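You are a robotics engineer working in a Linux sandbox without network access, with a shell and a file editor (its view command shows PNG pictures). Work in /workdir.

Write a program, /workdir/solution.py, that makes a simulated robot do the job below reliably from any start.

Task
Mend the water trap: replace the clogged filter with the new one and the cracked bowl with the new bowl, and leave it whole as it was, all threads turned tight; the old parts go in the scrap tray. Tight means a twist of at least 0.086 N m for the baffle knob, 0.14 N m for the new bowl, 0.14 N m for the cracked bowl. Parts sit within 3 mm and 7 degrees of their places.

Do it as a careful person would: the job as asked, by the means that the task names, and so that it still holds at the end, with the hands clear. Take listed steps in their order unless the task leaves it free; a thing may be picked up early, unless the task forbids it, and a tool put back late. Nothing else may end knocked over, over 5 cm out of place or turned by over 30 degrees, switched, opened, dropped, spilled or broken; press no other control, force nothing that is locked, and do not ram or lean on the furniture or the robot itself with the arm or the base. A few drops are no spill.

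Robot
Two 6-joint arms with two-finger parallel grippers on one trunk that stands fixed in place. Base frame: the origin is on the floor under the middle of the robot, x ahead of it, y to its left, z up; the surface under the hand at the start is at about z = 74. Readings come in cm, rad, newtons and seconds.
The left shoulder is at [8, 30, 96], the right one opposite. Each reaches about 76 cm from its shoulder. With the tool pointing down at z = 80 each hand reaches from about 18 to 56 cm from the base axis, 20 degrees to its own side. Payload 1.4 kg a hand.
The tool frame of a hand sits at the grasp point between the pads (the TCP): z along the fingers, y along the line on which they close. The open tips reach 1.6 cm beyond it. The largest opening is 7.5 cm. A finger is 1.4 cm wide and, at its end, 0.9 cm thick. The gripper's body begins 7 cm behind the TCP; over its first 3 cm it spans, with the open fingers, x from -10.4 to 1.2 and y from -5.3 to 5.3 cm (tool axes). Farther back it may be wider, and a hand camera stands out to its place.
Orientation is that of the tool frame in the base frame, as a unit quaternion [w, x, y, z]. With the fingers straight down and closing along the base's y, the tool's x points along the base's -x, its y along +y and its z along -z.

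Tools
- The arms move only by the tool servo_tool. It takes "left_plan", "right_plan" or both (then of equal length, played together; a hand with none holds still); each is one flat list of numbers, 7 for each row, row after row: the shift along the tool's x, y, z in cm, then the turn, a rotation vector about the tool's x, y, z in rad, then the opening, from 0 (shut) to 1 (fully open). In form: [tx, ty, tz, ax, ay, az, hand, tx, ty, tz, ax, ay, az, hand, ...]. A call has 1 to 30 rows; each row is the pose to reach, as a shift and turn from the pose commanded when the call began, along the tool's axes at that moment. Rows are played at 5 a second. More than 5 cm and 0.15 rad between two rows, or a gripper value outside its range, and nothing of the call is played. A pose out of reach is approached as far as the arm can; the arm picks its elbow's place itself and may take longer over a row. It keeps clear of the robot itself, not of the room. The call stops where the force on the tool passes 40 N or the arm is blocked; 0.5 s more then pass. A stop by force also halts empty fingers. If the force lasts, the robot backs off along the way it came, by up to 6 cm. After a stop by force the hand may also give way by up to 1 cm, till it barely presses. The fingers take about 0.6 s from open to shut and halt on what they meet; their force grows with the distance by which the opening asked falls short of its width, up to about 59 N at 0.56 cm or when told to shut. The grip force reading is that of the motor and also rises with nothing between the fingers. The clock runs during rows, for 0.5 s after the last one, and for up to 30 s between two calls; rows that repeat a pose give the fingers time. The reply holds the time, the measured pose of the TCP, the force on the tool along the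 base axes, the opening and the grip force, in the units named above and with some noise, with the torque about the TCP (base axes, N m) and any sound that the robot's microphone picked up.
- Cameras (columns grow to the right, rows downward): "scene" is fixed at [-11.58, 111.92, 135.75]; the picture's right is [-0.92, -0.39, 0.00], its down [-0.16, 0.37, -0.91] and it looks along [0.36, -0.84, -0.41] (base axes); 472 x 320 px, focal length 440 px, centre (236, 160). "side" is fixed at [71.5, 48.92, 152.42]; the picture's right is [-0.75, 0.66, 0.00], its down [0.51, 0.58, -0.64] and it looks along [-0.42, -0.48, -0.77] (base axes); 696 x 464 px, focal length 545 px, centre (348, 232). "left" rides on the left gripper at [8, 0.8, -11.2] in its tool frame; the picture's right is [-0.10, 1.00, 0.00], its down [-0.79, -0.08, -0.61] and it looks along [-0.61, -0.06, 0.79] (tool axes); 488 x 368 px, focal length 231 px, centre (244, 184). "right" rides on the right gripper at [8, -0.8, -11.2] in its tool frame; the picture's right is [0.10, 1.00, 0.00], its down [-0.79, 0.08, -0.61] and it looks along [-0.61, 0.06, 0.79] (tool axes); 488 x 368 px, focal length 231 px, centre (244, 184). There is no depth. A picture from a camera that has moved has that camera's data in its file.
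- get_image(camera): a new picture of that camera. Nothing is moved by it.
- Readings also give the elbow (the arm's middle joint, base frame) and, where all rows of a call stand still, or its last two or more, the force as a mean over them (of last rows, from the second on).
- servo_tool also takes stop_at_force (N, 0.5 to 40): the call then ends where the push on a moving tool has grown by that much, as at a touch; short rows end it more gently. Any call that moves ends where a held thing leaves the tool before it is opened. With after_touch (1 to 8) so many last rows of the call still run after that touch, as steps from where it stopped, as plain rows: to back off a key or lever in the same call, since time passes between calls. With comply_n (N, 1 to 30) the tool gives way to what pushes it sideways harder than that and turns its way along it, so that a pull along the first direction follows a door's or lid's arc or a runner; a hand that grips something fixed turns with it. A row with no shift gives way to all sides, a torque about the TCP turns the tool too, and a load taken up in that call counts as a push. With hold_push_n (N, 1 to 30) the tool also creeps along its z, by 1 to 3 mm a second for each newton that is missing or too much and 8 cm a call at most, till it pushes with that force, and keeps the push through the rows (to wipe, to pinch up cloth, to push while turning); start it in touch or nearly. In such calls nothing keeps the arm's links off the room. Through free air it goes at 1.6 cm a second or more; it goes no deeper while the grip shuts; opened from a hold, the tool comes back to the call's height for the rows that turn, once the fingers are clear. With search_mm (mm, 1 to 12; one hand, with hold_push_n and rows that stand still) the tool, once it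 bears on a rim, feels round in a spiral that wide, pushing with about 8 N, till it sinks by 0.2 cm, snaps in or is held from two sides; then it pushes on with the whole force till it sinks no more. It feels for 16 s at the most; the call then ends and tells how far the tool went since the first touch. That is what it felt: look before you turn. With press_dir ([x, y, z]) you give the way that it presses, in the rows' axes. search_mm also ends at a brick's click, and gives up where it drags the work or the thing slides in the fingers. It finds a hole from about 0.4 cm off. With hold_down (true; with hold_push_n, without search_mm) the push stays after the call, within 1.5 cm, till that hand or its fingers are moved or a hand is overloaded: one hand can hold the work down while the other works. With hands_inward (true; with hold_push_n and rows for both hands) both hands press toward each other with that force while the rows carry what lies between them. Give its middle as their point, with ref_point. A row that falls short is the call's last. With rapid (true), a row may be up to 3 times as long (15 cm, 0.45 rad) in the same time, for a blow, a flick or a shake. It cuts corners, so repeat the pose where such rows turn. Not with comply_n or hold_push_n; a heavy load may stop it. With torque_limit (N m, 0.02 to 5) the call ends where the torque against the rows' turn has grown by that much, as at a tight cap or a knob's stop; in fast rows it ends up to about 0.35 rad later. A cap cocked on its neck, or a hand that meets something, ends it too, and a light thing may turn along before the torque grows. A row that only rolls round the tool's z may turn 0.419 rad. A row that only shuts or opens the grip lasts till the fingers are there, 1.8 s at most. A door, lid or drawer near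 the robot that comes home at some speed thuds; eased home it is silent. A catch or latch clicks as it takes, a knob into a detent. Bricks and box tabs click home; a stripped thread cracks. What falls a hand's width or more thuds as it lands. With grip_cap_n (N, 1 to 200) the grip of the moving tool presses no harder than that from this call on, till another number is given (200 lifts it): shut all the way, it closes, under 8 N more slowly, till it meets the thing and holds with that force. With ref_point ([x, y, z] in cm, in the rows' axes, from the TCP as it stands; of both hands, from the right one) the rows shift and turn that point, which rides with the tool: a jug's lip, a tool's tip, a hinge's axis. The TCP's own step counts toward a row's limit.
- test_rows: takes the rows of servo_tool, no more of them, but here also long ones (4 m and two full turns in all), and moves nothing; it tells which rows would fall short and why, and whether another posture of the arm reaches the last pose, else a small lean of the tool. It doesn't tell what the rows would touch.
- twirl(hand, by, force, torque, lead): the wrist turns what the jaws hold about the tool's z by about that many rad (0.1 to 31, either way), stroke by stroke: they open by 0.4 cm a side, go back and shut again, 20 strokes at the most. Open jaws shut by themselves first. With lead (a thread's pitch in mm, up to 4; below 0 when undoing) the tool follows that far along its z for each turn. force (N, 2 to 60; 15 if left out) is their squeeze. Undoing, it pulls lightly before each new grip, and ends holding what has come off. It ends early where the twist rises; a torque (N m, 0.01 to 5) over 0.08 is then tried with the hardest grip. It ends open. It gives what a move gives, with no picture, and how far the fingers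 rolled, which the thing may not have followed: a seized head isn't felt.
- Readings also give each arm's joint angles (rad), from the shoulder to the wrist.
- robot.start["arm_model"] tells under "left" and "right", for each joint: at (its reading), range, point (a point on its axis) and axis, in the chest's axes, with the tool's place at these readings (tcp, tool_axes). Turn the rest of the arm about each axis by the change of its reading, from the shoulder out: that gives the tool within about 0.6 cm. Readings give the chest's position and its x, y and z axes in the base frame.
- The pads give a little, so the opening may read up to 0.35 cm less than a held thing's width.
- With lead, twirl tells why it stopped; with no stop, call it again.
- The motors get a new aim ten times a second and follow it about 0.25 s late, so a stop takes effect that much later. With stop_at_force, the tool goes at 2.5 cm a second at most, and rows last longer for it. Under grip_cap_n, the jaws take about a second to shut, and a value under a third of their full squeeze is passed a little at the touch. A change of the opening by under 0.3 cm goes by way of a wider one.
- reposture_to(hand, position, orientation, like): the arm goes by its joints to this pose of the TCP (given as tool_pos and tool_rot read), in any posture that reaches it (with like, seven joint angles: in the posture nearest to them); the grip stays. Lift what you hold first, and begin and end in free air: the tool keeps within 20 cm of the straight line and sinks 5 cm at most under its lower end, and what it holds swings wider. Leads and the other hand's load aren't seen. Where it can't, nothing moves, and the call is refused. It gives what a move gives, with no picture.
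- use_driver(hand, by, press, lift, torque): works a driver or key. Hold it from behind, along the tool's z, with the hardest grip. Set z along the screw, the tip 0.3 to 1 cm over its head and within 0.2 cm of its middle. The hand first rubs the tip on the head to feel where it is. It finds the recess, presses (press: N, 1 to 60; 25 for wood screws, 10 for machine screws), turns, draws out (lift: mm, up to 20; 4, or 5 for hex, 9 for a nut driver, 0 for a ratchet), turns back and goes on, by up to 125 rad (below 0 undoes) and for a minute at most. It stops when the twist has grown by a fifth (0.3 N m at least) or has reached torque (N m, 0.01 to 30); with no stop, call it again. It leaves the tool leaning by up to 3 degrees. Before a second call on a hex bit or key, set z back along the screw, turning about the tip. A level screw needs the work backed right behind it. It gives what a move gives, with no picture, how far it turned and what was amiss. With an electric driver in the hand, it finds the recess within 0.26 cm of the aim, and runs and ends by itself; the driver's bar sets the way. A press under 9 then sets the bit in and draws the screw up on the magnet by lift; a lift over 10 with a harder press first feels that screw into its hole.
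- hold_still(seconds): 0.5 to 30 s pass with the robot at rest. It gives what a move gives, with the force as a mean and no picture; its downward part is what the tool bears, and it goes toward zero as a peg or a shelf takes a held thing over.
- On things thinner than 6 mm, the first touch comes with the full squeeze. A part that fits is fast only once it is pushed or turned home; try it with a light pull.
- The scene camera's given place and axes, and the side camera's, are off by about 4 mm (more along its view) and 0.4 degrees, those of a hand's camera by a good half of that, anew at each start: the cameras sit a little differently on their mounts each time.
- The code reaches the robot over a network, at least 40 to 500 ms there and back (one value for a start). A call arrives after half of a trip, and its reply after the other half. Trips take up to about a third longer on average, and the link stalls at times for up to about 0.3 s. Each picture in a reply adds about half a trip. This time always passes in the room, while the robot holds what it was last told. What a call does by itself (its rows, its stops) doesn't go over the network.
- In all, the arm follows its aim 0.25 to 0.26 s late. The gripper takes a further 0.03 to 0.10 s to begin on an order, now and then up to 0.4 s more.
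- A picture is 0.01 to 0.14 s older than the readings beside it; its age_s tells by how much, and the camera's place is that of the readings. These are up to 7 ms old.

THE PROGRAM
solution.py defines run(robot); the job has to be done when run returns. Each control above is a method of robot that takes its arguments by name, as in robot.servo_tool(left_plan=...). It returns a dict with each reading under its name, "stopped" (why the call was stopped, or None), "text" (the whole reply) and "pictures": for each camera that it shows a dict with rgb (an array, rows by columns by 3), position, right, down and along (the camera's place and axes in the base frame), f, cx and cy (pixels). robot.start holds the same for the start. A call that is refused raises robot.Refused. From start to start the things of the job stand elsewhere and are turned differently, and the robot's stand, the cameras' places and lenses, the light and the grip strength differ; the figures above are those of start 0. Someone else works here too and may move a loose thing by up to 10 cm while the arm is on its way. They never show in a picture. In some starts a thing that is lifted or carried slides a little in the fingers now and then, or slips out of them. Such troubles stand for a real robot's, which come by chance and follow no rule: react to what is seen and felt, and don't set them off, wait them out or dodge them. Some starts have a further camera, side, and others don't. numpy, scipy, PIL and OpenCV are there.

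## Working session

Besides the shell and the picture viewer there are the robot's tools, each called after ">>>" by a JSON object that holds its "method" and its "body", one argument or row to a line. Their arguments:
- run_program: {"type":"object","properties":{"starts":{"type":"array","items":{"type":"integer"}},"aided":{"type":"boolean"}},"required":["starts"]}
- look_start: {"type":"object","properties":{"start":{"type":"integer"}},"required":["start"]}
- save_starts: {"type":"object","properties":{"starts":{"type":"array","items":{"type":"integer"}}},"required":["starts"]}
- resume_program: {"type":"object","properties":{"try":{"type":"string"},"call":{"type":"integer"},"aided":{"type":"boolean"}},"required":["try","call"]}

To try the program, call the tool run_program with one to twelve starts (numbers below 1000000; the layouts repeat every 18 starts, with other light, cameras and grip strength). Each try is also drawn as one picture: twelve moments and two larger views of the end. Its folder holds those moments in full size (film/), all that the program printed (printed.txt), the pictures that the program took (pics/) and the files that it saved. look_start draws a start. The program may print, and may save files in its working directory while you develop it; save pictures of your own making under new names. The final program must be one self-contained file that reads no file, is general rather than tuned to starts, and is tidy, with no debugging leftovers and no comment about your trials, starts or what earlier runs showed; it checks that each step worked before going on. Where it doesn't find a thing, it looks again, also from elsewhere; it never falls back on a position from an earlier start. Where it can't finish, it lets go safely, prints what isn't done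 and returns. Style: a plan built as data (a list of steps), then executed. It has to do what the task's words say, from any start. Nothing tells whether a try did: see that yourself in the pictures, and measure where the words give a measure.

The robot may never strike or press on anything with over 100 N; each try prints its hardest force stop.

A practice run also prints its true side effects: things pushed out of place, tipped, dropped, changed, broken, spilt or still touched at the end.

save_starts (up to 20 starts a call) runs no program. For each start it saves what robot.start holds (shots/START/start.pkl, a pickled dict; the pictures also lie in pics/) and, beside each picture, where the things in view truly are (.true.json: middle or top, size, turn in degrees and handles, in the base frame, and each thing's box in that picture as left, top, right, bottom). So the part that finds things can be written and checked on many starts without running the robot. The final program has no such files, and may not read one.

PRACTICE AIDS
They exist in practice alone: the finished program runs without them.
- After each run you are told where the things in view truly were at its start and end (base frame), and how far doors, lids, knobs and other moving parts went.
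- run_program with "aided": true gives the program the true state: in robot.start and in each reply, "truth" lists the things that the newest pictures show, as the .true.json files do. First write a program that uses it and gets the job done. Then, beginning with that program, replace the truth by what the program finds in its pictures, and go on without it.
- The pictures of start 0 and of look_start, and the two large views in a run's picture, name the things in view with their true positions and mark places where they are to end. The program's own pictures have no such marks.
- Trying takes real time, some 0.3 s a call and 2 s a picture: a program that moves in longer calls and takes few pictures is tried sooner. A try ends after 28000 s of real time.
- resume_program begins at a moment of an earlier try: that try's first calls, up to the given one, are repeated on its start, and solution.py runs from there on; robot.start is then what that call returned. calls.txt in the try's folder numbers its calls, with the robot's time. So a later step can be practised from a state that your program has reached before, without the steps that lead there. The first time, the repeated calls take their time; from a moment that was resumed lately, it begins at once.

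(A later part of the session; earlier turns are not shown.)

```bash
cd /workdir; cat src/35_shapes.py src/40_things.py src/50_sight.py
```

```text
# ---------------------------------------------------------------- shapes and their outlines

def outside(d):
    """Signed distance from a box, given the distances from its faces along each axis."""
    return np.linalg.norm(np.maximum(d, 0.0), axis=-1) + np.minimum(d.max(-1), 0.0)


def ring_distance(points, pose, rings):
    y = pose.local(points)
    r, h = np.hypot(y[..., 0], y[..., 1]), y[..., 2]
    return np.min([outside(np.stack([r - max(r0, r1), np.maximum(h0 - h, h - h1)], -1))
                   for (h0, r0), (h1, r1) in zip(rings, rings[1:]) if h1 > h0], 0)


def ring_points(rings, count=12):
    angles = np.arange(count) * 2 * np.pi / count
    return np.array([[r * np.cos(a), r * np.sin(a), h] for h, r in rings for a in angles])


@dataclass
class Outline:
    """Points on the edges that a thing shows; inward leads from each to the face with the given shade."""
    points: np.ndarray
    tangents: np.ndarray
    inward: np.ndarray
    shades: np.ndarray
    borders: np.ndarray

    def __getitem__(self, k):
        return Outline(*(column[k] for column in vars(self).values()))

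    @staticmethod
    def joined(pieces):
        return Outline(*(np.concatenate([np.broadcast_to(piece[k], piece[0].shape[:1] + ((3,) if k < 3 else ()))
                                         for piece in pieces]) for k in range(5)))


SIGHT_STEPS = np.array([0.2, 0.4, 0.7, 1.0, 1.4, 1.9, 2.5, 3.2, 4.0, 5.0, 6.2, 7.5, 9.0])


def sight_lines(points, eye):
    return points[:, None] + unit(eye - points)[:, None] * SIGHT_STEPS[:, None]


class Round:
    """A solid of revolution. Each corner of its profile is a height, a radius and the next face's shade."""

    def __init__(self, *profile):
        self.corners = np.array([corner[:2] for corner in profile], float)
        self.shades = [corner[2] for corner in profile[:-1]]
        self.ways = unit(np.diff(self.corners, axis=0))
        self.rings = [tuple(corner) for corner in self.corners[1:-1]]
        self.height, self.radius = self.corners.max(0)

    def outline(self, eye):
        """The edges seen from a point in the solid's own frame."""
        bearing, reach = np.arctan2(eye[1], eye[0]), np.hypot(eye[0], eye[1])
        pieces = []

        def spokes(angles):
            return np.stack([np.cos(angles), np.sin(angles), 0 * angles], -1)

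        for k, (h, r) in enumerate(self.corners):
            count = int(max(r * 30, 14)) if r else 0
            angles = np.arange(count) * 2 * np.pi / max(count, 1)
            out = spokes(angles)
            points = out * r + EZ * h
            faces = [(j, sign) for j, sign in ((k - 1, -1), (k, 1)) if 0 <= j < len(self.ways) and self.shades[j]]
            shown = [(unit(eye - points) * (out * self.ways[j, 0] - EZ * self.ways[j, 1])).sum(1) for j, _ in faces]
            shades = [self.shades[j] for j, _ in faces]
            sharp = len(faces) == 2 and self.ways[k - 1] @ self.ways[k] < 0.5
            for n, (j, sign) in enumerate(faces):
                other = shown[1 - n] if len(faces) == 2 else np.full(count, -1.0)
                if "black" in shades and len(set(shades)) == 2:
                    keep, border = (other <= 0) | (shades[n] == "black"), np.ones(count, bool)
                else:
                    keep, border = (other <= 0) | sharp & (shown[n] > other), other < 0.1
                keep &= (shown[n] > 0) & (len(faces) == 2 or k in (0, len(self.ways)) or self.shades[j] == "pale")
                inward = sign * (out * self.ways[j, 1] + EZ * self.ways[j, 0])
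                pieces.append((points[keep], np.cross(EZ, out[keep]), inward[keep], self.shades[j], border[keep]))
        for start, end, way, shade in zip(self.corners, self.corners[1:], self.ways, self.shades):
            if way[0] > 0.05 and shade:
                count = int(norm(end - start) / 0.22) + 1
                h, r = (start + (end - start) * (np.arange(count)[:, None] + 0.5) / count).T
                cosine = (r + way[1] / way[0] * (eye[2] - h)) / max(reach, 1e-6)
                keep = np.abs(cosine) < 1
                for side in (1, -1):
                    out = spokes(bearing + side * np.arccos(cosine[keep]))
                    points = out * r[keep, None] + EZ * h[keep, None]
                    pieces.append((points, out * way[1] + EZ * way[0], way[1] * EZ - way[0] * out, shade, True))
        outline = Outline.joined(pieces)
        lines = sight_lines(outline.points, eye)
        radii = np.interp(lines[..., 2], *np.array(self.rings).T, left=0.0, right=0.0)
        return outline[~(np.hypot(lines[..., 0], lines[..., 1]) < radii - 0.04).any(1)]


class Box:
    """An open box, known by its silhouette."""

    def __init__(self, half, heights, shade):
        self.half, (self.foot, self.height), self.shade = half, heights, shade

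    def outline(self, eye):
        pieces = []
        for axis, side in itertools.product((0, 1), (1, -1)):
            out, way = side * np.eye(3)[axis], np.eye(3)[1 - axis]
            length = self.half[1 - axis] - 0.8
            points = out * self.half[axis] + way * np.linspace(-length, length, int(4 * length))[:, None]
            height = self.height if eye @ out < self.half[axis] else self.foot
            pieces.append((points + EZ * height, way, -out, self.shade, True))
        return Outline.joined(pieces)


# ---------------------------------------------------------------- the things on the bench

@dataclass
class Kind:
    """How a part is gripped and where it belongs. Pinch counts from its foot, other heights from the board.

    On the trap its foot has to slip over an edge at each of the entries, rests at loose, and is home at seat.
    """
    width: float
    pinch: float
    rise: float
    entries: tuple
    loose: float
    seat: float
    pitch: float = 0.0
    tight: float = 0.0
    force: float = 0.0


STUD_TOP = 7.5
BOWL = Kind(width=4.05, pinch=2.9, rise=6.0, entries=(8.0, 3.9), loose=3.4, seat=3.0, pitch=0.2, tight=0.14, force=22.0)
KNOB = Kind(width=2.55, pinch=1.0, rise=4.0, entries=(STUD_TOP,), loose=7.2, seat=6.6, pitch=0.1, tight=0.086, force=35.0)
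FILTER = Kind(width=1.85, pinch=1.4, rise=4.5, entries=(STUD_TOP,), loose=4.2, seat=4.2)


def bowl_shape(shade):
    return Round((0.0, 1.85, "black"), (0.0, 2.2, "black"), (1.0, 2.2, "black"), (1.12, 2.09, shade),
                 (5.2, 2.07, shade), (5.5, 1.97, shade), (5.8, 1.66, shade), (6.1, 1.1, shade),
                 (6.35, 0.36, "amber"), (7.15, 0.34, "amber"), (7.15, 0.0))


def filter_shape(side, end):
    return Round((0.0, 0.33, end), (0.0, 0.95, side), (2.4, 0.95, end), (2.4, 0.33))


KNOB_SHAPE = Round((0.0, 0.3, "blue"), (0.0, 0.8, "blue"), (0.22, 1.26, "blue"), (1.38, 1.28, "blue"), (1.38, 0.31))
HEAD = Round((3.0, 0.0, None), (3.0, 1.76, "pale"), (3.88, 1.76, "pale"), (3.88, 1.46, "black"), (3.88, 1.1, None),
             (4.2, 0.95, None), (4.2, 0.27, "amber"), (7.4, 0.28, "amber"), (STUD_TOP, 0.2, "amber"), (STUD_TOP, 0.0))
HEAD_RINGS = ((0.0, 4.0), (2.6, 4.0), (3.0, 2.8), (3.0, 1.8), (4.0, 1.8), (4.0, 1.0), (4.2, 1.0), (4.2, 0.3), (STUD_TOP, 0.3))
NEST_HALF = np.array([3.4, 3.4, 1.1])
TRAY_HALF = np.array([7.5, 5.5, 2.5])
TRAY_FLOOR = 0.4
LEAFLET_FOOT, LEAFLET_SLOPE = 18.0, 0.55


@dataclass
class Part:
    """A thing on the bench. Its mark is a patch that catches the eye: a shade, its height and its radius."""
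    name: str
    shape: object
    mark: tuple = None
    kind: Kind = None
    pose: Pose = None

    @property
    def middle(self):
        return self.pose.place(EZ * self.shape.height / 2)

    @property
    def upright(self):
        return self.pose.axis[2] > 0.95


class Bench:
    """What is known of the things in the world, and how far points are from them."""

    def __init__(self):
        self.head = Part("trap head", HEAD)
        self.tray = Part("scrap tray", Box(TRAY_HALF[:2] - 0.06, (0.2, 2.4), "red"), ("red", 1.2, 5.0))
        self.parts = {part.name: part for part in (
            Part("cracked bowl", bowl_shape("amber"), ("amber", 4.0, 2.0), BOWL),
            Part("baffle knob", KNOB_SHAPE, ("blue", 0.9, 1.3), KNOB),
            Part("clogged filter", filter_shape("brown", "brown"), ("brown", 1.2, 1.0), FILTER),
            Part("new filter", filter_shape("pale", "white"), ("white", 2.0, 0.95), FILTER),
            Part("new bowl", bowl_shape("clear"), ("amber", 6.7, 0.4), BOWL))}

    @property
    def trap(self):
        return self.head.pose.p

    def in_tray(self, point, margin=0.0):
        return self.tray.pose is not None and bool(np.all(np.abs(self.tray.pose.local(point)[:2]) < TRAY_HALF[:2] - margin))

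    def on_trap(self, part):
        return part.pose is not None and norm((part.pose.p - self.trap)[:2]) < 0.8 and part.pose.p[2] > 2.0

    def level(self, point):
        """The height of what a thing at this place would stand on."""
        if self.in_tray(point):
            return self.tray.pose.p[2] + TRAY_FLOOR
        return 0.0 if np.all(np.abs(point[:2]) < BOARD_HALF) else TABLE_Z

    def floor_gap(self, points):
        gaps = [points[..., 2] - TABLE_Z, outside(np.abs(points + EZ) - np.r_[BOARD_HALF + 0.5, 1.0])]
        if self.tray.pose is not None:
            gaps.append(outside(np.abs(self.tray.pose.local(points)) - np.r_[TRAY_HALF[:2], TRAY_FLOOR]))
        return np.min(gaps, 0)

    def gap(self, points, without=None):
        gaps = [LEAFLET_FOOT + LEAFLET_SLOPE * points[..., 2] - points[..., 0]]
        if self.head.pose is not None and without is not self.head:
            gaps.append(outside(np.abs(points - self.trap) - NEST_HALF))
            gaps.append(ring_distance(points, along(self.trap), HEAD_RINGS))
        if self.tray.pose is not None and without is not self.tray:
            d = np.abs(self.tray.pose.local(points)) - TRAY_HALF
            gaps.append(outside(np.stack([np.abs(outside(d[..., :2]) + 0.2) - 0.2, d[..., 2]], -1)))
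        gaps += [ring_distance(points, part.pose, part.shape.rings) for part in self.parts.values()
                 if part.pose is not None and part is not without]
        return np.min(gaps, 0)


# ---------------------------------------------------------------- grips

PINCH = np.array([-0.15, 0.0, 0.85])
SPINS = np.arange(24) * np.pi / 12
LEANS = np.array([0.0, 0.3, 0.55, 0.85, -0.3, -0.55, -0.8, np.pi / 2, -np.pi / 2])
# Slices through a finger from the tip back: z, how far it reaches along -x, and its thickness.
FINGER_SLICES = ((1.6, 0.7, 0.6), (1.25, 1.25, 0.7), (0.3, 2.2, 0.8), (-0.7, 3.2, 0.9), (-1.5, 3.9, 1.1),
                 (-2.3, 4.8, 1.4), (-3.3, 6.2, 2.0), (-4.2, 7.8, 2.5), (-5.0, 10.2, 3.0))
FINGER_POINTS = np.array([[x, y, z] for z, back, thick in FINGER_SLICES for y in (0.0, thick / 2, thick)
                          for x in np.linspace(0.55, -back, int(back / 1.2) + 2)])
BODY_POINTS = np.array([*itertools.product(np.linspace(-10.8, 1.6, 7), np.linspace(-6.0, 6.0, 7), [-6.4]),
                        *itertools.product((-9.2, -7.5, -5.8), (-2.4, -0.8, 0.8, 2.4), [-4.0]),
                        *itertools.product((-11.0, -4.4, 2.0), (-6.5, 0.0, 6.5), (-10.5,)),
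                        *itertools.product((-10.0, 1.0), (-4.0, 4.0), (-15.0, -20.0)),
                        *[[x, y, z] for x, z in ((5.8, -11.8), (10.0, -9.4), (11.5, -11.7)) for y in (-2.6, 0.0, 2.6)]])
SIGHT_RAYS = np.array([[u, v, 1.0] for u in (-0.9, -0.45, 0.0, 0.45, 0.9) for v in (-0.7, -0.45, -0.2)])


def hand_points(opening):
    finger = FINGER_POINTS + EY * opening / 2
    return np.vstack([finger, finger * [1, -1, 1], BODY_POINTS])


def grip(kind, spin, lean):
    """The tool in the frame of the part that it pinches."""
    R = hand_pose(np.zeros(3), spin, lean).R
    return Pose(EZ * kind.pinch - R @ PINCH, R)


def ease_of(arm, bench, tools, opening, rise, without=None):
    """How well the hand can come down to each of these poses and go up again; -inf where it cannot."""
    merit = np.full(len(tools.p), -np.inf)
    k = np.nonzero((np.abs(tools.R[:, 2, 1]) < 0.15) & (tools.axis[:, 2] < -0.6))[0]
    k = k[bench.floor_gap(tools[k].place(hand_points(opening))).min(-1) > 0.12]
    if not len(k):
        return merit
    tools = tools[k]
    points = tools.place(hand_points(opening))
    gap = np.min([bench.gap(points + EZ * h, without).min(-1) for h in (0.0, rise / 2, rise)], 0)
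    room = np.minimum(arm.room(tools), arm.room(tools.moved(EZ * rise)))
    camera = tools @ arm.mount
    rays = SIGHT_RAYS @ transposed(camera.R)
    ground = camera.p[:, None] + rays * camera.p[:, None, 2:] / np.maximum(-rays[..., 2:], 0.3)
    sight = (np.all(np.abs(ground[..., :2]) < BOARD_HALF - 1, -1) & (rays[..., 2] < -0.3)).mean(1)
    good = np.minimum(gap / 1.2, 1.0) + np.minimum(room / 0.2, 1.0) + np.minimum(2 * sight, 1.0)
    merit[k] = np.where((gap > 0.3) & (room > 0.03), good, -np.inf)
    return merit


def grasps(arm, bench, part, pose):
    """All grips on a part with this pose, and their merits by lean and spin."""
    opening = part.kind.width + 2.2
    tools = pose @ batch([grip(part.kind, spin, lean) for lean in LEANS for spin in SPINS])
    low = bench.floor_gap(tools.place(hand_points(opening))).min(-1)
    tools = tools.moved(EZ * np.clip(0.2 - low, 0.0, 0.35)[:, None])
    return tools, ease_of(arm, bench, tools, opening, part.kind.rise, part).reshape(len(LEANS), -1)


def placings(arm, bench, part, site, inside):
    """The best tool pose that brings a part, held with this pose in the hand, to a site, and its merit."""
    kind = part.kind
    tips = (0.0, 0.25, -0.25) if site.axis[2] > 0.95 and site.p[2] < 1.0 else (0.0,)
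    stands = batch([Pose(EZ * kind.radius * abs(np.sin(tip)), turn(EZ * spin) @ turn(EY * tip))
                    for tip in tips for spin in SPINS])
    tools = site @ stands @ inside.inverse()
    merit = ease_of(arm, bench, tools, kind.width + 1.6, kind.rise, part) - 8 * np.abs(np.repeat(tips, len(SPINS)))
    merit -= 0.1 * np.abs(wrap(np.arctan2(-tools.R[:, 0, 1], tools.R[:, 1, 1]) - arm.yaw))
    return tools[merit.argmax()], merit.max()


# ---------------------------------------------------------------- finding things in pictures

def ramp(x, zero, one):
    return np.clip((x - zero) / (one - zero), 0.0, 1.0)


# How well a pixel has a shade, from the logarithms of its lightness, red and blue against the mat's.
SHADES = {
    "amber": lambda light, red, blue: ramp(blue, -0.25, -0.5) * ramp(red, 0.65, 0.45),
    "blue": lambda light, red, blue: ramp(blue - red, 0.12, 0.3),
    "red": lambda light, red, blue: ramp(red, 0.33, 0.5) * ramp(blue, -0.55, -0.35),
    "black": lambda light, red, blue: ramp(light, -0.3, -0.8),
    "brown": lambda light, red, blue: ramp(light, 0.3, 0.0) * ramp(red - blue, 0.12, 0.25) * ramp(red, 0.85, 0.65),
    "white": lambda light, red, blue: ramp(light, 0.1, 1.05) * ramp(np.abs(red - blue), 0.35, 0.2),
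    "pale": lambda light, red, blue: ramp(light, -1.0, -0.6) * ramp(np.abs(red - blue), 0.35, 0.2),
    "clear": lambda light, red, blue: ramp(light, -1.0, -0.6) * ramp(blue - red, -0.12, 0.03) * ramp(blue - red, 0.5, 0.3),
}
SHADE_NAMES = np.array(sorted(SHADES))
STANDING = np.array([3.0, 3.0, 0.12, 0.012, 0.012, 0.012])
LYING = np.array([3.0, 3.0, 0.12, 0.02, 0.02, 1.0])
MOUNTED = np.array([0.1, 0.1, 0.6, 0.02, 0.02, 0.02])
PINCHED = np.array([0.5, 0.06, 0.5, 0.015, 0.2, 0.015])


def lattice(*spans):
    """All shifts within (reach, step) along each of the given directions."""
    rows = [np.outer(np.arange(-round(reach / step), round(reach / step) + 1) * step, way) for way, reach, step in spans]
    return np.array([sum(row) for row in itertools.product(*rows)])


@dataclass
class Match:
    """A pose for a thing, how well the picture bears it out, and the share of its outline that is in view."""
    pose: Pose = None
    quality: float = 0.0
    shown: float = 0.0


class Sight:
    """Lays the outlines of things on one view."""

    def __init__(self, view, mat, bench, load=None):
        self.view, self.bench, self.load = view, bench, load
        self.sharp = np.log(view.rgb + 25)
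        plain = cv2.medianBlur(view.rgb.astype(np.uint8), 3).astype(np.float32)
        self.plain = np.log(cv2.morphologyEx(plain, cv2.MORPH_OPEN, np.ones((3, 3), np.uint8)) + 25)
        raw, rel = np.log(plain + 6), np.log((plain + 6) / (mat + 6)).astype(np.float32)
        light = rel.mean(-1)
        tints = [rel[..., k] - rel[..., 1] for k in (0, 2)]
        glare = (light > 0.75) & (np.abs(raw[..., 0] - raw[..., 2]) < np.abs(tints[0] - tints[1]))
        tints = [np.where(glare, raw[..., k] - raw[..., 1], tint) for k, tint in zip((0, 2), tints)]
        self.shades = np.stack([SHADES[name](light, *tints) for name in SHADE_NAMES], -1)

    def in_view(self, points):
        """Whether points are in the picture and not behind the own fingers."""
        view = self.view
        uv, hand = view.pixels(points), view.tool.local(points)
        between = (np.abs(hand[..., 1]) < view.opening / 2 + 0.15) & (hand[..., 2] > -5.0) & (np.abs(hand[..., 0]) < 4.0)
        return view.shows(uv) | between & view.frames(uv)

    def edges(self, part, pose):
        """The outline of a part that nothing hides, in the world, with its normals in the picture."""
        view = self.view
        whole = part.shape.outline(pose.local(view.pose.p))
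        points = pose.place(whole.points)
        uv = view.pixels(points)
        normals = unit(view.pixels(points + 0.01 * whole.tangents @ pose.R.T) - uv)[:, ::-1] * [1, -1]
        normals *= -np.sign(((view.pixels(points + 0.01 * whole.inward @ pose.R.T) - uv) * normals).sum(1))[:, None]
        lines = sight_lines(points, view.pose.p)
        clear = self.bench.gap(lines, part).min(1) > -0.05
        if self.load and self.load[0] is not part:
            clear &= ring_distance(lines, self.load[1], self.load[0].shape.rings).min(1) > 0.1
        edges = Outline(points, normals, whole.inward, np.searchsorted(SHADE_NAMES, whole.shades), whole.borders)
        return edges[clear], len(points)

    def rough(self, part, pose, shifts):
        """The best of these shifts of a pose, and its score."""
        edges, count = self.edges(part, pose)
        points = edges.points + shifts[:, None]
        uv, seen = self.view.pixels(points), self.in_view(points)
        inner, outer = uv - 2.0 * edges.tangents, uv + 2.0 * edges.tangents
        step = np.linalg.norm(self.view.pick(self.plain, inner) - self.view.pick(self.plain, outer), axis=-1)
        shade = self.view.pick(self.shades, inner, edges.shades)
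        drop = edges.borders * (shade - self.view.pick(self.shades, outer, edges.shades))
        score = ((np.tanh(step / 0.3) * shade + 0.5 * drop) * seen).sum(1) / np.maximum(seen.sum(1), 0.6 * count)
        return score.max(), pose.moved(shifts[score.argmax()])

    def fit(self, part, pose, prior, spread, axes=np.eye(3)):
        """Refines a pose on the picture's edges. It is held to the prior by the spread along these axes."""
        view, half = self.view, Pose(EZ * part.shape.height / 2, np.eye(3))
        middle, prior, swell = pose @ half, prior @ half, 0.0
        weights = np.diag(1 / np.r_[spread, 0.3]) @ block_diag(axes.T, axes.T, 1.0)
        for reach in (3.0, 2.0, 1.5, 1.5):
            edges, count = self.edges(part, middle @ half.inverse())
            edges = edges[self.in_view(edges.points)]
            if len(edges.points) < 15:
                return Match(pose)
            uv, normals = view.pixels(edges.points), edges.tangents
            found, strength = view.edges(self.sharp, uv, normals, reach, 0)
            moves = [np.broadcast_to(way, edges.points.shape) for way in np.eye(3)]
            moves += [np.cross(way, edges.points - middle.p) for way in np.eye(3)]
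            J = np.stack([((view.pixels(edges.points + 1e-3 * move) - uv) * normals).sum(1) * 1e3 for move in moves]
                         + [1.0 * edges.borders], 1)
            trust = ramp(strength, 0.02, 0.1) * (np.abs(found) < reach - 0.1) * np.where(edges.borders, 1.0, 0.4)
            off, step = np.r_[prior.gap_to(middle), 0.0], np.r_[np.zeros(6), swell]
            for _ in range(5):
                w = trust / (1 + ((found - J @ step) / (0.35 * reach)) ** 2) * 300 / count
                step = np.linalg.solve((J.T * w) @ J + weights.T @ weights, (J.T * w) @ found - weights.T @ weights @ off)
            middle, swell = middle.nudged(step[:6]), step[6]
        share = np.where(edges.borders, 1.0, 0.3)
        hit = ramp(strength, 0.02, 0.06) * ramp(np.abs(found - J @ step), 1.1, 0.6) * (np.abs(found) < reach - 0.1)
        shade = ramp(self.view.pick(self.shades, uv - 2.0 * normals, edges.shades), 0.1, 0.6)
        self.last = (edges, found, strength, hit, shade)  # DEV
        return Match(middle @ half.inverse(), np.average(hit, weights=share) * np.average(shade, weights=share), len(uv) / count)

    def best(self, part, guesses, shifts, spread, axes=np.eye(3), tries=1):
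        """The best match among the guessed poses, each moved by each of the shifts."""
        rough = sorted((self.rough(part, guess, shifts) for guess in guesses), key=lambda guess: -guess[0])
        matches = [self.fit(part, pose, pose, spread, axes) for score, pose in rough[:tries] if score > 0.15]
        return max(matches, key=lambda match: match.quality * min(match.shown, 0.6), default=Match())

    def marks(self, part):
        """Pixels at which the part's mark may be, the likeliest first."""
        view, (shade, height, radius) = self.view, part.mark
        image = self.shades[..., np.searchsorted(SHADE_NAMES, shade)] * (view.hidden == 0)
        uv = np.stack(np.meshgrid(*(np.arange(n) + 0.5 for n in image.shape[::-1])), -1)[::4, ::4]
        places = view.on_level(uv, 1.0)
        size = radius * view.f / np.maximum(view.pose.local(places)[..., 2], 1.0)
        scales = radius * view.f / np.array([45.0, 30.0, 20.0, 13.0])
        blobs = np.stack([(cv2.blur(image, (int(1.6 * s) | 1,) * 2) - cv2.blur(image, (int(3.6 * s) | 1,) * 2))[::4, ::4]
                          for s in scales], -1)
        blobs = np.take_along_axis(blobs, np.abs(np.log(size[..., None] / scales)).argmin(-1)[..., None], -1)[..., 0]
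        blobs *= (places[..., 0] < LEAFLET_FOOT + 10) & (size > 0.7 * scales[0])
        found = []
        while len(found) < 6 and blobs.max() > 0.04:
            k = np.unravel_index(blobs.argmax(), blobs.shape)
            found.append(uv[k])
            blobs[np.linalg.norm(uv - uv[k], axis=-1) < 2.5 * size[k]] = 0.0
        return found
```

```bash
cd /workdir; cat src/60_job.py
```

```text
# ---------------------------------------------------------------- handling

PARKING = np.array([22.0, 42.0, 98.0])
SURVEY = (((40.0, 2.0, 90.0), 0.0), ((40.0, 8.0, 90.0), -0.9), ((31.0, 7.0, 93.0), 0.2),
          ((43.0, 14.0, 91.0), 0.5), ((42.0, 28.0, 92.0), -0.6), ((29.0, 27.0, 95.0), 0.1))
CARRY_GRIP, TWIST_GRIP, HARD_GRIP = 15.0, 20.0, 35.0


@dataclass
class Hold:
    arm: Arm
    part: Part
    inside: Pose


class Hands:
    """Both arms at the bench: looking, travelling, picking up and setting down."""

    def __init__(self, robot):
        self.arms = [Arm(robot, name, (43.0, 0.0, 75.0)) for name in ("left", "right")]
        self.bench = Bench()
        self.views = []
        self.held = None
        for arm in self.arms:
            arm.mount = fit_mount(View(robot.start["pictures"][arm.name]), arm.side)[0]

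    def look(self, arm):
        self.views = self.views[-11:] + [arm.look()]
        return self.views[-1]

    def travel(self, arm, goal, opening=None):
        """Takes one hand to a pose in free air, clear of all things, while the other waits at the side."""
        for other in self.arms:
            if other is not arm and not other.parked:
                self.park(other)
        self.swing_over(arm, goal, opening)
        arm.parked = False

    def park(self, arm):
        self.swing_over(arm, hand_pose(PARKING * [1, arm.side, 1] - arm.calibration.board, 0.0))
        arm.parked = True

    def swing_over(self, arm, goal, opening=None):
        end = arm.joints_for(goal)
        if arm.chain.room(end) < 0:
            raise Trouble(f"the {arm.name} arm does not reach {np.round(goal.p, 1)}")
        points, load = hand_points(max(arm.width, opening or 0.0)), None
        if self.held and self.held.arm is arm:
            load = self.held.part
            points = np.vstack([points, self.held.inside.place(ring_points(load.kind.rings))])
        ways = []
        for lift in (0.0, 0.07, 0.15, 0.25, 0.4):
            path = arm.arch(end, lift)
            swept = batch([arm.calibration.predict(q, arm.way)[0] for q in path]).place(points)
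            gap = np.minimum(self.bench.gap(swept, load), self.bench.floor_gap(swept)).min(-1)
            room = arm.chain.room(path)
            short = min(gap.min() - min(gap[0] - 0.15, gap[-1] - 0.15, 1.8), 25 * (room.min() - min(room[0], 0.02, room[-1])) + 0.1)
            ways.append((min(short, 0.0), path))
            if short >= 0:
                break
        short, path = max(ways, key=lambda way: way[0])
        LOG('travel', arm.name, goal.p, 'lift', len(ways), 'short %.2f' % short)  # DEV
        if short < -1.0:
            raise Trouble(f"the {arm.name} hand finds no clear way to {np.round(goal.p, 1)}")
        if not arm.follow(path, opening=opening):
            raise Trouble(f"the {arm.name} arm was stopped on its way")

    def glide_to(self, arm, goal, speed=7.0, **options):
        if not arm.go(goal, speed=speed, **options):
            raise Trouble(f"the {arm.name} hand was stopped near {np.round(goal.p, 1)}")

    def survey(self, arm):
        """Looks over one side of the table, and ties the arm's world frame to the board."""
        views = []
        for place, yaw in SURVEY:
            goal = np.array(place) * [1, arm.side, 1] - arm.calibration.board
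            self.travel(arm, hand_pose(goal, yaw * arm.side), FULL_OPENING)
            views.append(self.look(arm))
            fixed = [view for view in views if view.fixed]
            if fixed and len(views) in (3, len(SURVEY)):
                shift = board_offset(fixed, 1 if arm.anchored else 7)
                arm.calibration.board += shift
                arm.anchored = True
                for view in views:
                    view.pose, view.tool = view.pose.moved(-shift), view.tool.moved(-shift)
        if not arm.anchored:
            raise Trouble("the repair board was not found")
        return views

    def free_sites(self, part):
        """Places on the board with room around them, the handiest for the trap first."""
        bench = self.bench
        arm = min(self.arms, key=lambda arm: norm((arm.shoulder - bench.trap)[:2]))
        points = np.array(list(itertools.product(np.arange(-10.0, 10.1), np.arange(-15.0, 15.1), [0.0])))
        gap = np.min([bench.gap(points + EZ * h, part) for h in (1.0, 2.2)], 0) - part.kind.radius
        reach = np.linalg.norm((points - arm.shoulder)[:, :2], axis=1)
        cost = (0.04 * np.linalg.norm(points - bench.trap, axis=1) + 0.1 * np.maximum(np.abs(reach - 34) - 4, 0)
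                + 0.1 * np.maximum(20 + arm.shoulder[0] - points[:, 0], 0) + 0.4 * np.maximum(5.0 - gap, 0))
        sites = []
        for k in np.argsort(cost):
            if gap[k] > 2.0 and not bench.in_tray(points[k]) and all(norm(points[k] - s.p) > 5 for s, _ in sites):
                sites.append((along(points[k]), cost[k]))
        return sites[:5]

    def lying_sites(self, part):
        """Free places at which a lying part is turned so that a hand can stand it up."""
        sites = []
        for (site, cost), angle in itertools.product(self.free_sites(part)[:2], SPINS[::3]):
            pose = along(site.p + EZ * part.kind.radius - heading(angle) * part.kind.height / 2, heading(angle))
            merit = max(grasps(arm, self.bench, part, pose)[1][LEANS == 0.85].max() for arm in self.arms)
            sites.append((pose, cost - merit))
        return sorted(sites, key=lambda site: site[1])[:4]

    def tray_sites(self, part):
        bench = self.bench
        half = TRAY_HALF[:2] - part.kind.radius - 1.4
        points = bench.tray.place([[x, y, TRAY_FLOOR] for x in np.linspace(-1, 1, 5) * half[0]
                                   for y in np.array([-0.5, 0.0, 0.5]) * half[1]])
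        gap = bench.gap(points + EZ * 1.5, part) - part.kind.radius
        cost = -0.5 * np.minimum(gap, 2.5)
        if part.kind is BOWL:
            cost += 0.5 * np.abs(np.abs(bench.tray.local(points)[:, 0]) - half[0])
        return [(along(points[k]), cost[k]) for k in np.argsort(cost)[:5] if gap[k] > 0.6]

    def choose(self, part, sites, lean):
        """The arm, grip and site that serve best to move a part, or None."""
        best, choice = -np.inf, None
        for arm in sorted(self.arms, key=lambda arm: arm.parked):
            tools, merits = grasps(arm, self.bench, part, part.pose)
            merits = merits - np.abs(LEANS - lean)[:, None] - 0.7 * arm.parked
            turning = np.abs(wrap(np.arctan2(-tools.R[:, 0, 1], tools.R[:, 1, 1]) - arm.bearing(part.pose.p)))
            merits = merits - 0.1 * turning.reshape(merits.shape)
            for row, (site, cost) in itertools.product(np.argsort(-merits.max(1)), sites):
                if merits[row].max() + 2.9 - cost > best:
                    tool = tools[row * len(SPINS) + merits[row].argmax()]
                    inside = self.squared(tool.inverse() @ part.pose)
                    total = merits[row].max() + placings(arm, self.bench, part, site, inside)[1] - cost
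                    if total > best:
                        best, choice = total, (arm, tool, site)
        LOG('choose', part.name, '%.2f' % best, choice and (choice[0].name, choice[1].p, choice[1].axis, choice[2].p))  # DEV
        return choice

    @staticmethod
    def squared(inside):
        """The same pose of a round part in the hand, spun so that its y lies along the tool's."""
        return inside @ turned(EZ * np.arctan2(-inside.R[1, 0], inside.R[1, 1]))

    def pick(self, arm, part, tool):
        """Takes a part up. False where it turned out to lie elsewhere."""
        kind, planned = part.kind, part.pose
        self.travel(arm, tool.moved(EZ * kind.rise), kind.width + 2.2)
        self.locate(part, arm)
        if norm(part.pose.p - planned.p) > 1.0 or angle_between(part.pose.axis, planned.axis) > 0.25:
            return False
        S = swing(planned.axis, part.pose.axis)
        tool = Pose(part.pose.p + S @ (tool.p - planned.p), S @ tool.R)
        self.glide_to(arm, tool.moved(EZ * kind.rise * 0.7))
        self.glide_to(arm, tool)
        arm.relax(rest=0)
        wanted = tool.local(part.pose.p)
        if not self.confirm(part, self.look(arm)) or norm(arm.pose.local(part.pose.p) - wanted) > 0.5:
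            self.glide_to(arm, arm.pose.moved(EZ * kind.rise))
            return False
        arm.jaws(0.0, grip_cap_n=CARRY_GRIP)
        before = self.look(arm)
        LOG('   gripped', part.name, arm.width, arm.pose.local(part.pose.p) - wanted)  # DEV
        if abs(arm.width - kind.width) > 0.45:
            self.let_go(arm, kind)
            raise Trouble(f"the fingers missed the {part.name}")
        self.confirm(part, before, gripped=True)
        self.held = Hold(arm, part, self.squared(arm.pose.inverse() @ part.pose))
        if kind.pitch and self.bench.on_trap(part):
            self.try_lift(before)
        part.pose = None
        self.glide_to(arm, arm.pose.moved(EZ * (tool.p[2] + kind.rise - arm.pose.p[2])), speed=5.0)
        return True

    def try_lift(self, before):
        """Lifts a part a little off its thread, and puts it back if the whole trap comes along."""
        arm, part = self.held.arm, self.held.part
        down = arm.pose
        self.glide_to(arm, down.moved(EZ * 0.8), speed=3.0)
        if self.head_follows(before, self.look(arm)):
            self.glide_to(arm, down, speed=3.0)
            self.let_go(arm, part.kind)
            raise Trouble(f"the {part.name} is still on its thread", 1)

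    def let_go(self, arm, kind):
        arm.relax(rest=0)
        arm.jaws(kind.width + 1.6)
        self.held = None
        self.glide_to(arm, arm.pose.moved(EZ * kind.rise))

    def bring_over(self, site):
        """Carries the held part to just over a site, and gives the tool pose that sets it there."""
        arm, part = self.held.arm, self.held.part
        for _ in range(3):
            tool, merit = placings(arm, self.bench, part, site, self.held.inside)
            if not np.isfinite(merit):
                raise Trouble(f"there is no room to put the {part.name} down")
            self.travel(arm, tool.moved(EZ * part.kind.rise))
            if self.sits_still():
                return tool
        raise Trouble(f"the {part.name} keeps sliding in the fingers")

    def set_down(self, site):
        arm, part = self.held.arm, self.held.part
        tool = self.bring_over(site)
        self.glide_to(arm, tool.moved(EZ * 0.03), speed=6.0)
        part.pose = site
        self.let_go(arm, part.kind)
        self.locate(part, arm)

    def fetch(self, part, sites, lean=0.0):
        """Picks a part up for one of the sites, by way of stops on the board where no one grip serves."""
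        for _ in range(8):
            if part.pose is None:
                self.search(part)
            direct = self.choose(part, sites(part), lean)
            choice = direct or self.choose(part, self.free_sites(part), 0.0)
            if not choice and not part.upright:
                choice = self.choose(part, self.lying_sites(part), np.pi / 2)
            if not choice:
                raise Trouble(f"neither hand can take the {part.name} where it lies")
            arm, tool, site = choice
            if self.pick(arm, part, tool):
                if direct:
                    return site
                self.set_down(site)
        raise Trouble(f"the {part.name} could not be picked up")
```

```bash
cd /workdir; cat src/70_trap.py exp/stub.py; cat exp/e14.py; cat data.py lib.py
```

```text
# ---------------------------------------------------------------- work on the trap

class Fitter(Hands):
    """The steps of the repair."""

    def look_round(self):
        first, second = self.arms[::-1]
        views = self.survey(first)
        second.calibration.board = first.calibration.board.copy()
        views += self.survey(second)
        self.find_all(views)

    def stroke_range(self, part):
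        """The arm, the lean and the widest range of yaws with which a part on the trap can be turned."""
        kind, best = part.kind, (0.5, None)
        for arm, lean in itertools.product(self.arms, (0.0, -0.1, -0.2)):
            yaws = arm.bearing(self.bench.trap) + np.arange(-2.2, 2.21, 0.05)
            tools = along(part.pose.p) @ batch([grip(kind, yaw, lean) for yaw in yaws])
            gap = self.bench.gap(tools.place(hand_points(kind.width + 1.8)), part).min(-1)
            runs, count = ndi.label((arm.room(tools) > 0.07) & (gap > 0.25))
            for run in range(1, count + 1):
                low, high = yaws[runs == run][[0, -1]]
                merit = high - low + 2 * lean - 0.3 * arm.parked - 0.02 * norm(arm.shoulder - tools.p[0]) + 1.0
                if merit > best[0]:
                    best = (merit, (arm, lean, low, high))
        if best[1] is None:
            raise Trouble(f"neither hand has room to turn the {part.name}")
        LOG('strokes', best[1][0].name, best[1][1:])  # DEV
        return best[1]

    def straddle(self, part):
        """Brings the open fingers down round a part on the trap."""
        kind = part.kind
        arm, lean, low, high = self.stroke_range(part)
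        yaws = np.linspace(low, high, 9)
        tools = along(part.pose.p) @ batch([grip(kind, yaw, lean) for yaw in yaws])
        k = (ease_of(arm, self.bench, tools, kind.width + 1.8, kind.rise, part) - 0.2 * np.abs(yaws - yaws[4])).argmax()
        self.travel(arm, tools[k].moved(EZ * kind.rise), kind.width + 1.8)
        self.locate(part, arm)
        if not self.bench.on_trap(part):
            raise Trouble(f"the {part.name} is not on the trap", 1)
        tool = along(at_height(self.bench.trap, part.pose.p[2])) @ grip(kind, yaws[k], lean)
        self.glide_to(arm, tool.moved(EZ * kind.rise * 0.7))
        self.glide_to(arm, tool)
        self.look(arm)
        return Twist(arm, part, at_height(self.bench.trap, part.pose.p[2]), lean, low, high, yaws[k])

    def unscrew(self, name):
        part = self.bench.parts[name]
        kind = part.kind
        twist, turns = self.straddle(part), (kind.loose - kind.seat) / kind.pitch + 0.4
        while turns > 0:
            turns -= twist.stroke(+1) / (2 * np.pi)
            self.look(twist.arm)  # DEV
        self.glide_to(twist.arm, twist.leave().moved(EZ * kind.rise))
        part.pose = along(at_height(self.bench.trap, kind.loose))

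    def scrap(self, name):
        part = self.bench.parts[name]
        self.set_down(self.fetch(part, self.tray_sites))
        if not self.bench.in_tray(part.middle, 0.5):
            raise Trouble(f"the {name} is not in the tray")

    def set_aside(self, name):
        self.set_down(self.fetch(self.bench.parts[name], self.free_sites))

    def mount(self, name):
        """Lowers a part over the stud till it rests on the trap."""
        part, bench = self.bench.parts[name], self.bench
        kind = part.kind
        self.fetch(part, lambda part: [(along(at_height(bench.trap, kind.loose)), 0.0)], 0.0 if kind is BOWL else 0.55)
        arm = self.held.arm
        tool = self.bring_over(along(at_height(bench.trap, kind.loose)))
        for height in kind.entries:
            if not any(self.slip_over(height, tool.R) for _ in range(4)):
                raise Trouble(f"the {name} does not go over the stud")
        foot = self.held.inside.p
        while True:
            above = arm.pose.place(foot)[2] - kind.loose
            if above < 0.35:
                break
            goal = at_height(bench.trap, kind.loose + max(above - 0.9, 0.0))
            self.glide_to(arm, Pose(goal - tool.R @ foot, tool.R), speed=3.0)
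            LOG('     down', arm.pose.place(foot) - bench.trap)  # DEV
            if arm.pose.place(foot)[2] - kind.loose > above - 0.2:
                break
        part.pose = along(at_height(bench.trap, kind.loose))
        self.let_go(arm, kind)
        self.locate(part, arm)
        if not bench.on_trap(part) or part.pose.p[2] > kind.loose + 0.25:
            raise Trouble(f"the {name} did not go onto the trap")

    def slip_over(self, height, R):
        """Centres the held part over an edge of the trap and lowers it past. False where it stood on it."""
        arm, kind = self.held.arm, self.held.part.kind
        foot, entry = self.held.inside.p, at_height(self.bench.trap, height)
        start = Pose(entry - 0.45 * arm.dip_way(foot)[0] - R @ foot, R)
        if arm.pose.p[2] > start.p[2] + 1.5:
            self.glide_to(arm, start.moved(EZ * 1.2))
        self.glide_to(arm, start, speed=5.0)
        arm.relax(rest=0)
        for _ in range(2):
            self.look(arm)
            for _ in range(6):
                at = arm.pose.place(foot)
                miss = entry - at - arm.dip_way(foot)[0] * (at[2] - height)
                LOG('     miss', miss[:2], 'above %.2f' % (at[2] - height))  # DEV
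                if norm(miss) < 0.05:
                    break
                arm.trim(miss, foot)
        depth = min(0.55, height - kind.loose + 0.15)
        arm.dip(arm.pose.place(foot)[2] - height + depth, foot)
        self.look(arm)
        LOG('     dipped', arm.pose.place(foot) - entry)  # DEV
        if arm.pose.place(foot)[2] < height - depth + 0.42:
            return True
        self.glide_to(arm, start.moved(EZ * 0.8), speed=5.0)
        return False

    def screw_on(self, name):
        part = self.bench.parts[name]
        kind = part.kind
        twist, turns = self.straddle(part), (kind.loose - kind.seat) / kind.pitch + 1.5
        while turns > 0:
            turns -= max(twist.stroke(-1, torque_limit=kind.tight) / (2 * np.pi), 0.1)
            self.look(twist.arm); LOG('   TRUE', TRUE(self, name), TRUE(self, 'water trap head')[0])  # DEV
            if twist.arm.stopped and twist.tighten():
                break
        self.glide_to(twist.arm, twist.leave().moved(EZ * kind.rise))
        self.locate(part, twist.arm)
        if turns <= 0 or part.pose.p[2] > kind.seat + 0.25:
            raise Trouble(f"the {name} did not screw down", 1)


class Twist:
    """A hand that turns a threaded part stroke by stroke, following the thread up or down."""

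    def __init__(self, arm, part, foot, lean, low, high, yaw):
        self.arm, self.kind, self.foot, self.lean = arm, part.kind, foot, lean
        self.low, self.high, self.yaw = low, high, yaw

    def tool(self, yaw, climb=0.0):
        return along(self.foot + EZ * climb) @ grip(self.kind, yaw, self.lean)

    def roll(self, yaw, pitch=0.0, **options):
        yaws = np.linspace(self.yaw, yaw, int(abs(yaw - self.yaw) / 0.1) + 2)[1:]
        climbs = pitch * (yaws - self.yaw) / (2 * np.pi)
        done = self.arm.glide([self.tool(*step) for step in zip(yaws, climbs)], **options)
        middle = (self.low + self.high) / 2
        rolled = middle + wrap(self.arm.yaw - middle) - self.yaw
        self.yaw += rolled
        height = self.foot[2] + pitch * rolled / (2 * np.pi)
        self.foot = at_height(self.foot, np.clip(height, self.kind.seat, self.kind.loose))
        return done

    def turn_part(self, start, end, force, **options):
        """Grips the part at one yaw and lets go of it at another. Gives how far the hand rolled."""
        arm = self.arm
        if not self.roll(start):
            raise Trouble(f"the {arm.name} hand was stopped beside the trap")
        arm.jaws(0.0, grip_cap_n=force)
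        self.roll(end, self.kind.pitch, **options)
        LOG('   stroke w %.2f' % arm.width, 'rolled %.2f' % (self.yaw - start), self.tool(end).gap_to(arm.pose)[:3], 'lag %.0f' % (1000 * (arm.aim - arm.q)[5]), arm.reply[arm.name + '_ft_torque'])  # DEV
        stopped = arm.stopped
        arm.jaws(self.kind.width + 1.8)
        arm.stopped = stopped
        return abs(self.yaw - start)

    def stroke(self, sense, **options):
        return self.turn_part(*(self.low, self.high)[::sense], TWIST_GRIP, **options)

    def tighten(self):
        """Turns slowly till the twist has grown to twice what counts as tight. False where it did not."""
        middle = (self.low + self.high) / 2
        self.turn_part(middle + 0.4, middle - 0.4, HARD_GRIP, speed=3.0, torque_limit=2 * self.kind.tight)
        return "torque" in (self.arm.stopped or "")

    def leave(self):
        yaws = np.linspace(self.low, self.high, 9)
        room = self.arm.room(batch([self.tool(yaw, self.kind.rise) for yaw in yaws]))
        self.roll(yaws[(np.minimum(room, 0.15) - 0.02 * np.abs(yaws - self.yaw)).argmax()])
        return self.tool(self.yaw)

def TRUE(job, name):
    robot = job.arms[0].robot
    B = robot.board
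    for t in robot.truth or []:
        if t['name'] == name and 'centre' in t: robot.known[name] = t
    t = robot.known[name]
    return np.array(t['centre']) - B, t

class Stub(Fitter):
    def find_all(self, views):
        for n in ('new filter', 'new bowl', 'cracked bowl'): self.confirm(self.bench.parts[n], None)
        self.bench.trap = at_height(self.bench.parts['cracked bowl'].pose.p, 0)
        for n in ('baffle knob', 'clogged filter'): self.bench.parts[n].pose = along(at_height(self.bench.trap, self.bench.parts[n].kind.seat))
        c, t = TRUE(self, 'scrap tray'); self.bench.tray = Pose(at_height(c, 0), turn(EZ * np.radians(t['yaw'] + 90)))
    def confirm(self, part, view, gripped=False):
        c, t = TRUE(self, part.name); part.pose = along(c - EZ * part.kind.height / 2)
        LOG('   TRUE', part.name, part.pose.p, t['tilt'], t['yaw']); return True
    def locate(self, part, arm): self.confirm(part, self.look(arm))
    def search(self, part): self.confirm(part, None)
    def head_follows(self, a, b): return False
    def sits_still(self):
        h = self.held; self.look(h.arm); c, t = TRUE(self, h.part.name)
        LOG('   held err', c - h.arm.pose.place(h.inside.place(EZ * h.part.kind.height / 2)), t['tilt'], h.arm.width)
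        if h.arm.width < 0.5: self.held = None; raise Trouble('slipped')
        return True

STEPS = [('look_round',), ('unscrew', 'cracked bowl'), ('scrap', 'cracked bowl'), ('unscrew', 'baffle knob'), ('set_aside', 'baffle knob'),
         ('scrap', 'clogged filter'), ('mount', 'new filter'), ('mount', 'baffle knob')]

def run(robot):
    robot = Tap(robot)
    job, k = RESTORE(robot) or (Stub(robot), 0)
    for k in range(k, len(STEPS)):
        LOG('=====', k, STEPS[k]); STORE(robot, job, k)
        getattr(job, STEPS[k][0])(*STEPS[k][1:])
    STORE(robot, job, len(STEPS))

STEPS = [('look_round',), ('unscrew', 'cracked bowl'), ('scrap', 'cracked bowl'), ('mount', 'new bowl'), ('screw_on', 'new bowl')]
def TQ(arm): return 'lag %.0f tq %.2f gf %.0f w %.2f' % (1000 * (arm.aim - arm.q)[5] * arm.side, arm.reply[arm.name + '_ft_torque'][2], arm.reply[arm.name + '_grasp_force'], arm.width)
def run(robot):
    robot = Tap(robot)
    job = Stub(robot)
    for k in range(len(STEPS)):
        LOG('=====', k, STEPS[k]); STORE(robot, job, k)
        getattr(job, STEPS[k][0])(*STEPS[k][1:])
    name = 'new bowl'; part = job.bench.parts[name]; kind = part.kind
    tw = job.straddle(part); arm = tw.arm
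    for g in ((35, 59) if robot.board[1] > 0 else (35,)):
        tw.roll((tw.high + tw.low) / 2 + 0.5)
        arm.jaws(0.0, grip_cap_n=g); y0 = tw.yaw; job.look(arm)
        LOG('GRIP', g, TQ(arm), TRUE(job, name)[1]['yaw'])
        for k, d in enumerate((0.04, 0.08, 0.11, 0.14, 0.17, 0.2, 0.3, 0.5, 0.7)):
            arm.glide([tw.tool(y0 - d)], rest=1)
            x = TQ(arm); job.look(arm); x += ' yaw %d head %d' % (TRUE(job, name)[1]['yaw'], TRUE(job, 'water trap head')[1]['yaw'])
            LOG('    d %.2f rolled %.3f' % (d, wrap(y0 - arm.yaw)), x)
        tw.yaw = y0 - d
        arm.relax(rest=0)
        arm.jaws(kind.width + 1.8)
    job.glide_to(arm, tw.leave().moved(EZ * kind.rise))
    job.park(arm)
from lib import *
RUNS=['020_start8','023_start1','023_start3','023_start4','023_start16','025_start1','025_start7','025_start13']
KINDS={'cracked bowl':BOWL,'new bowl':BOWL,'baffle knob':KNOB,'new filter':FILTER,'clogged filter':FILTER}
def true_pose(d,name):
    for t in d['truth'] or []:
        if t['name']==name and 'centre' in t:
            c=np.array(t['centre'])-d['true_board']
            if name=='scrap tray': return Pose(c-EZ*1.25,turn(EZ*np.radians(t['yaw']+90)))
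            if t['tilt']<=2: return along(c-EZ*Bench().parts[name].shape.height/2)
def good_views(run,step=1):
    V=loadall('runs/%s/views.pkl'%run); out=[]
    for k,d in enumerate(V):
        if k%step: continue
        v=view_of(d); v.k=k; v.run=run
        sh=np.array(V[-1 if d['hand']==V[-1]['hand'] else [i for i,e in enumerate(V) if e['hand']==d['hand']][-1]]['board'])-d['board']
        v.pose=v.pose.moved(-sh); v.tool=v.tool.moved(-sh); v.width=d['width']
        out.append(v)
    return out

G=np.array(list(itertools.product(np.arange(-12.,13,1.3),np.arange(-4.,18,1.3),[0.])))
def sights(run,step=1,limit=200):
    vs=[v for v in good_views(run) if v.fixed][:limit]; mats={}
    for v in vs:
        uv=v.pixels(G); ok=v.shows(uv)
        if ok.sum()>40: mats.setdefault(v.d['hand'],[]).append(np.median(v.sample(v.rgb,uv[ok]),0))
    last={}
    for v in vs:
        for t in v.d['truth']:
            if 'centre' in t: last[t['name']]=t
        if v.k%step: continue
        b=Bench(); b.head.pose=along([-5,1.5,0]); d=dict(v.d,truth=list(last.values()))
        for n,p in b.parts.items(): p.pose=true_pose(d,n)
        b.tray.pose=true_pose(d,'scrap tray')
        s=Sight(v,np.median(mats[v.d['hand']],0),b); s.fresh=[t['name'] for t in v.d['truth'] if 'centre' in t]
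        yield s
def draw(s,part,m,half=None,z=None,true=None):
    v=s.view; e,found,strength,hit,shade=s.last
    uv=v.pixels(e.points); c=(uv.min(0)+uv.max(0))/2; half=half or int(np.ptp(uv,axis=0).max()/2+8); z=z or 300/(2*half)
    x,y=int(c[0])-half,int(c[1])-half
    im=cv2.copyMakeBorder(v.rgb.astype(np.uint8)[...,::-1].copy(),300,300,300,300,0)[y+300:y+300+2*half,x+300:x+300+2*half]
    im=cv2.resize(im,(300,300),interpolation=cv2.INTER_CUBIC)
    for u,h,sh in zip(uv,hit,shade): cv2.circle(im,tuple(int(a) for a in (u-[x,y])*z),1,(int(255*(1-sh)),int(255*h),int(255*(1-h))),-1)
    return im
import sys,glob,pickle,numpy as np
exec(open('/workdir/src/05_dev.py').read())
for f in sorted(glob.glob('/workdir/src/[1-8]*.py')): exec(compile(open(f).read(),f,'exec'))
def loadall(p):
    out=[]
    with open(p,'rb') as f:
        while True:
            try: out.append(pickle.load(f))
            except EOFError: return out
def view_of(d):
    v=View(dict(rgb=cv2.imdecode(d['jpg'],1),f=d['f'],cx=d['centre'][0],cy=d['centre'][1],position=d['pose'][0],right=d['pose'][1][:,0],down=d['pose'][1][:,1],along=d['pose'][1][:,2]))
    v.tool=Pose(*d['tool']); v.hide_gripper(Pose(*d['mount']),d['width']); v.fixed=d['fixed']; v.d=d
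    return v
```

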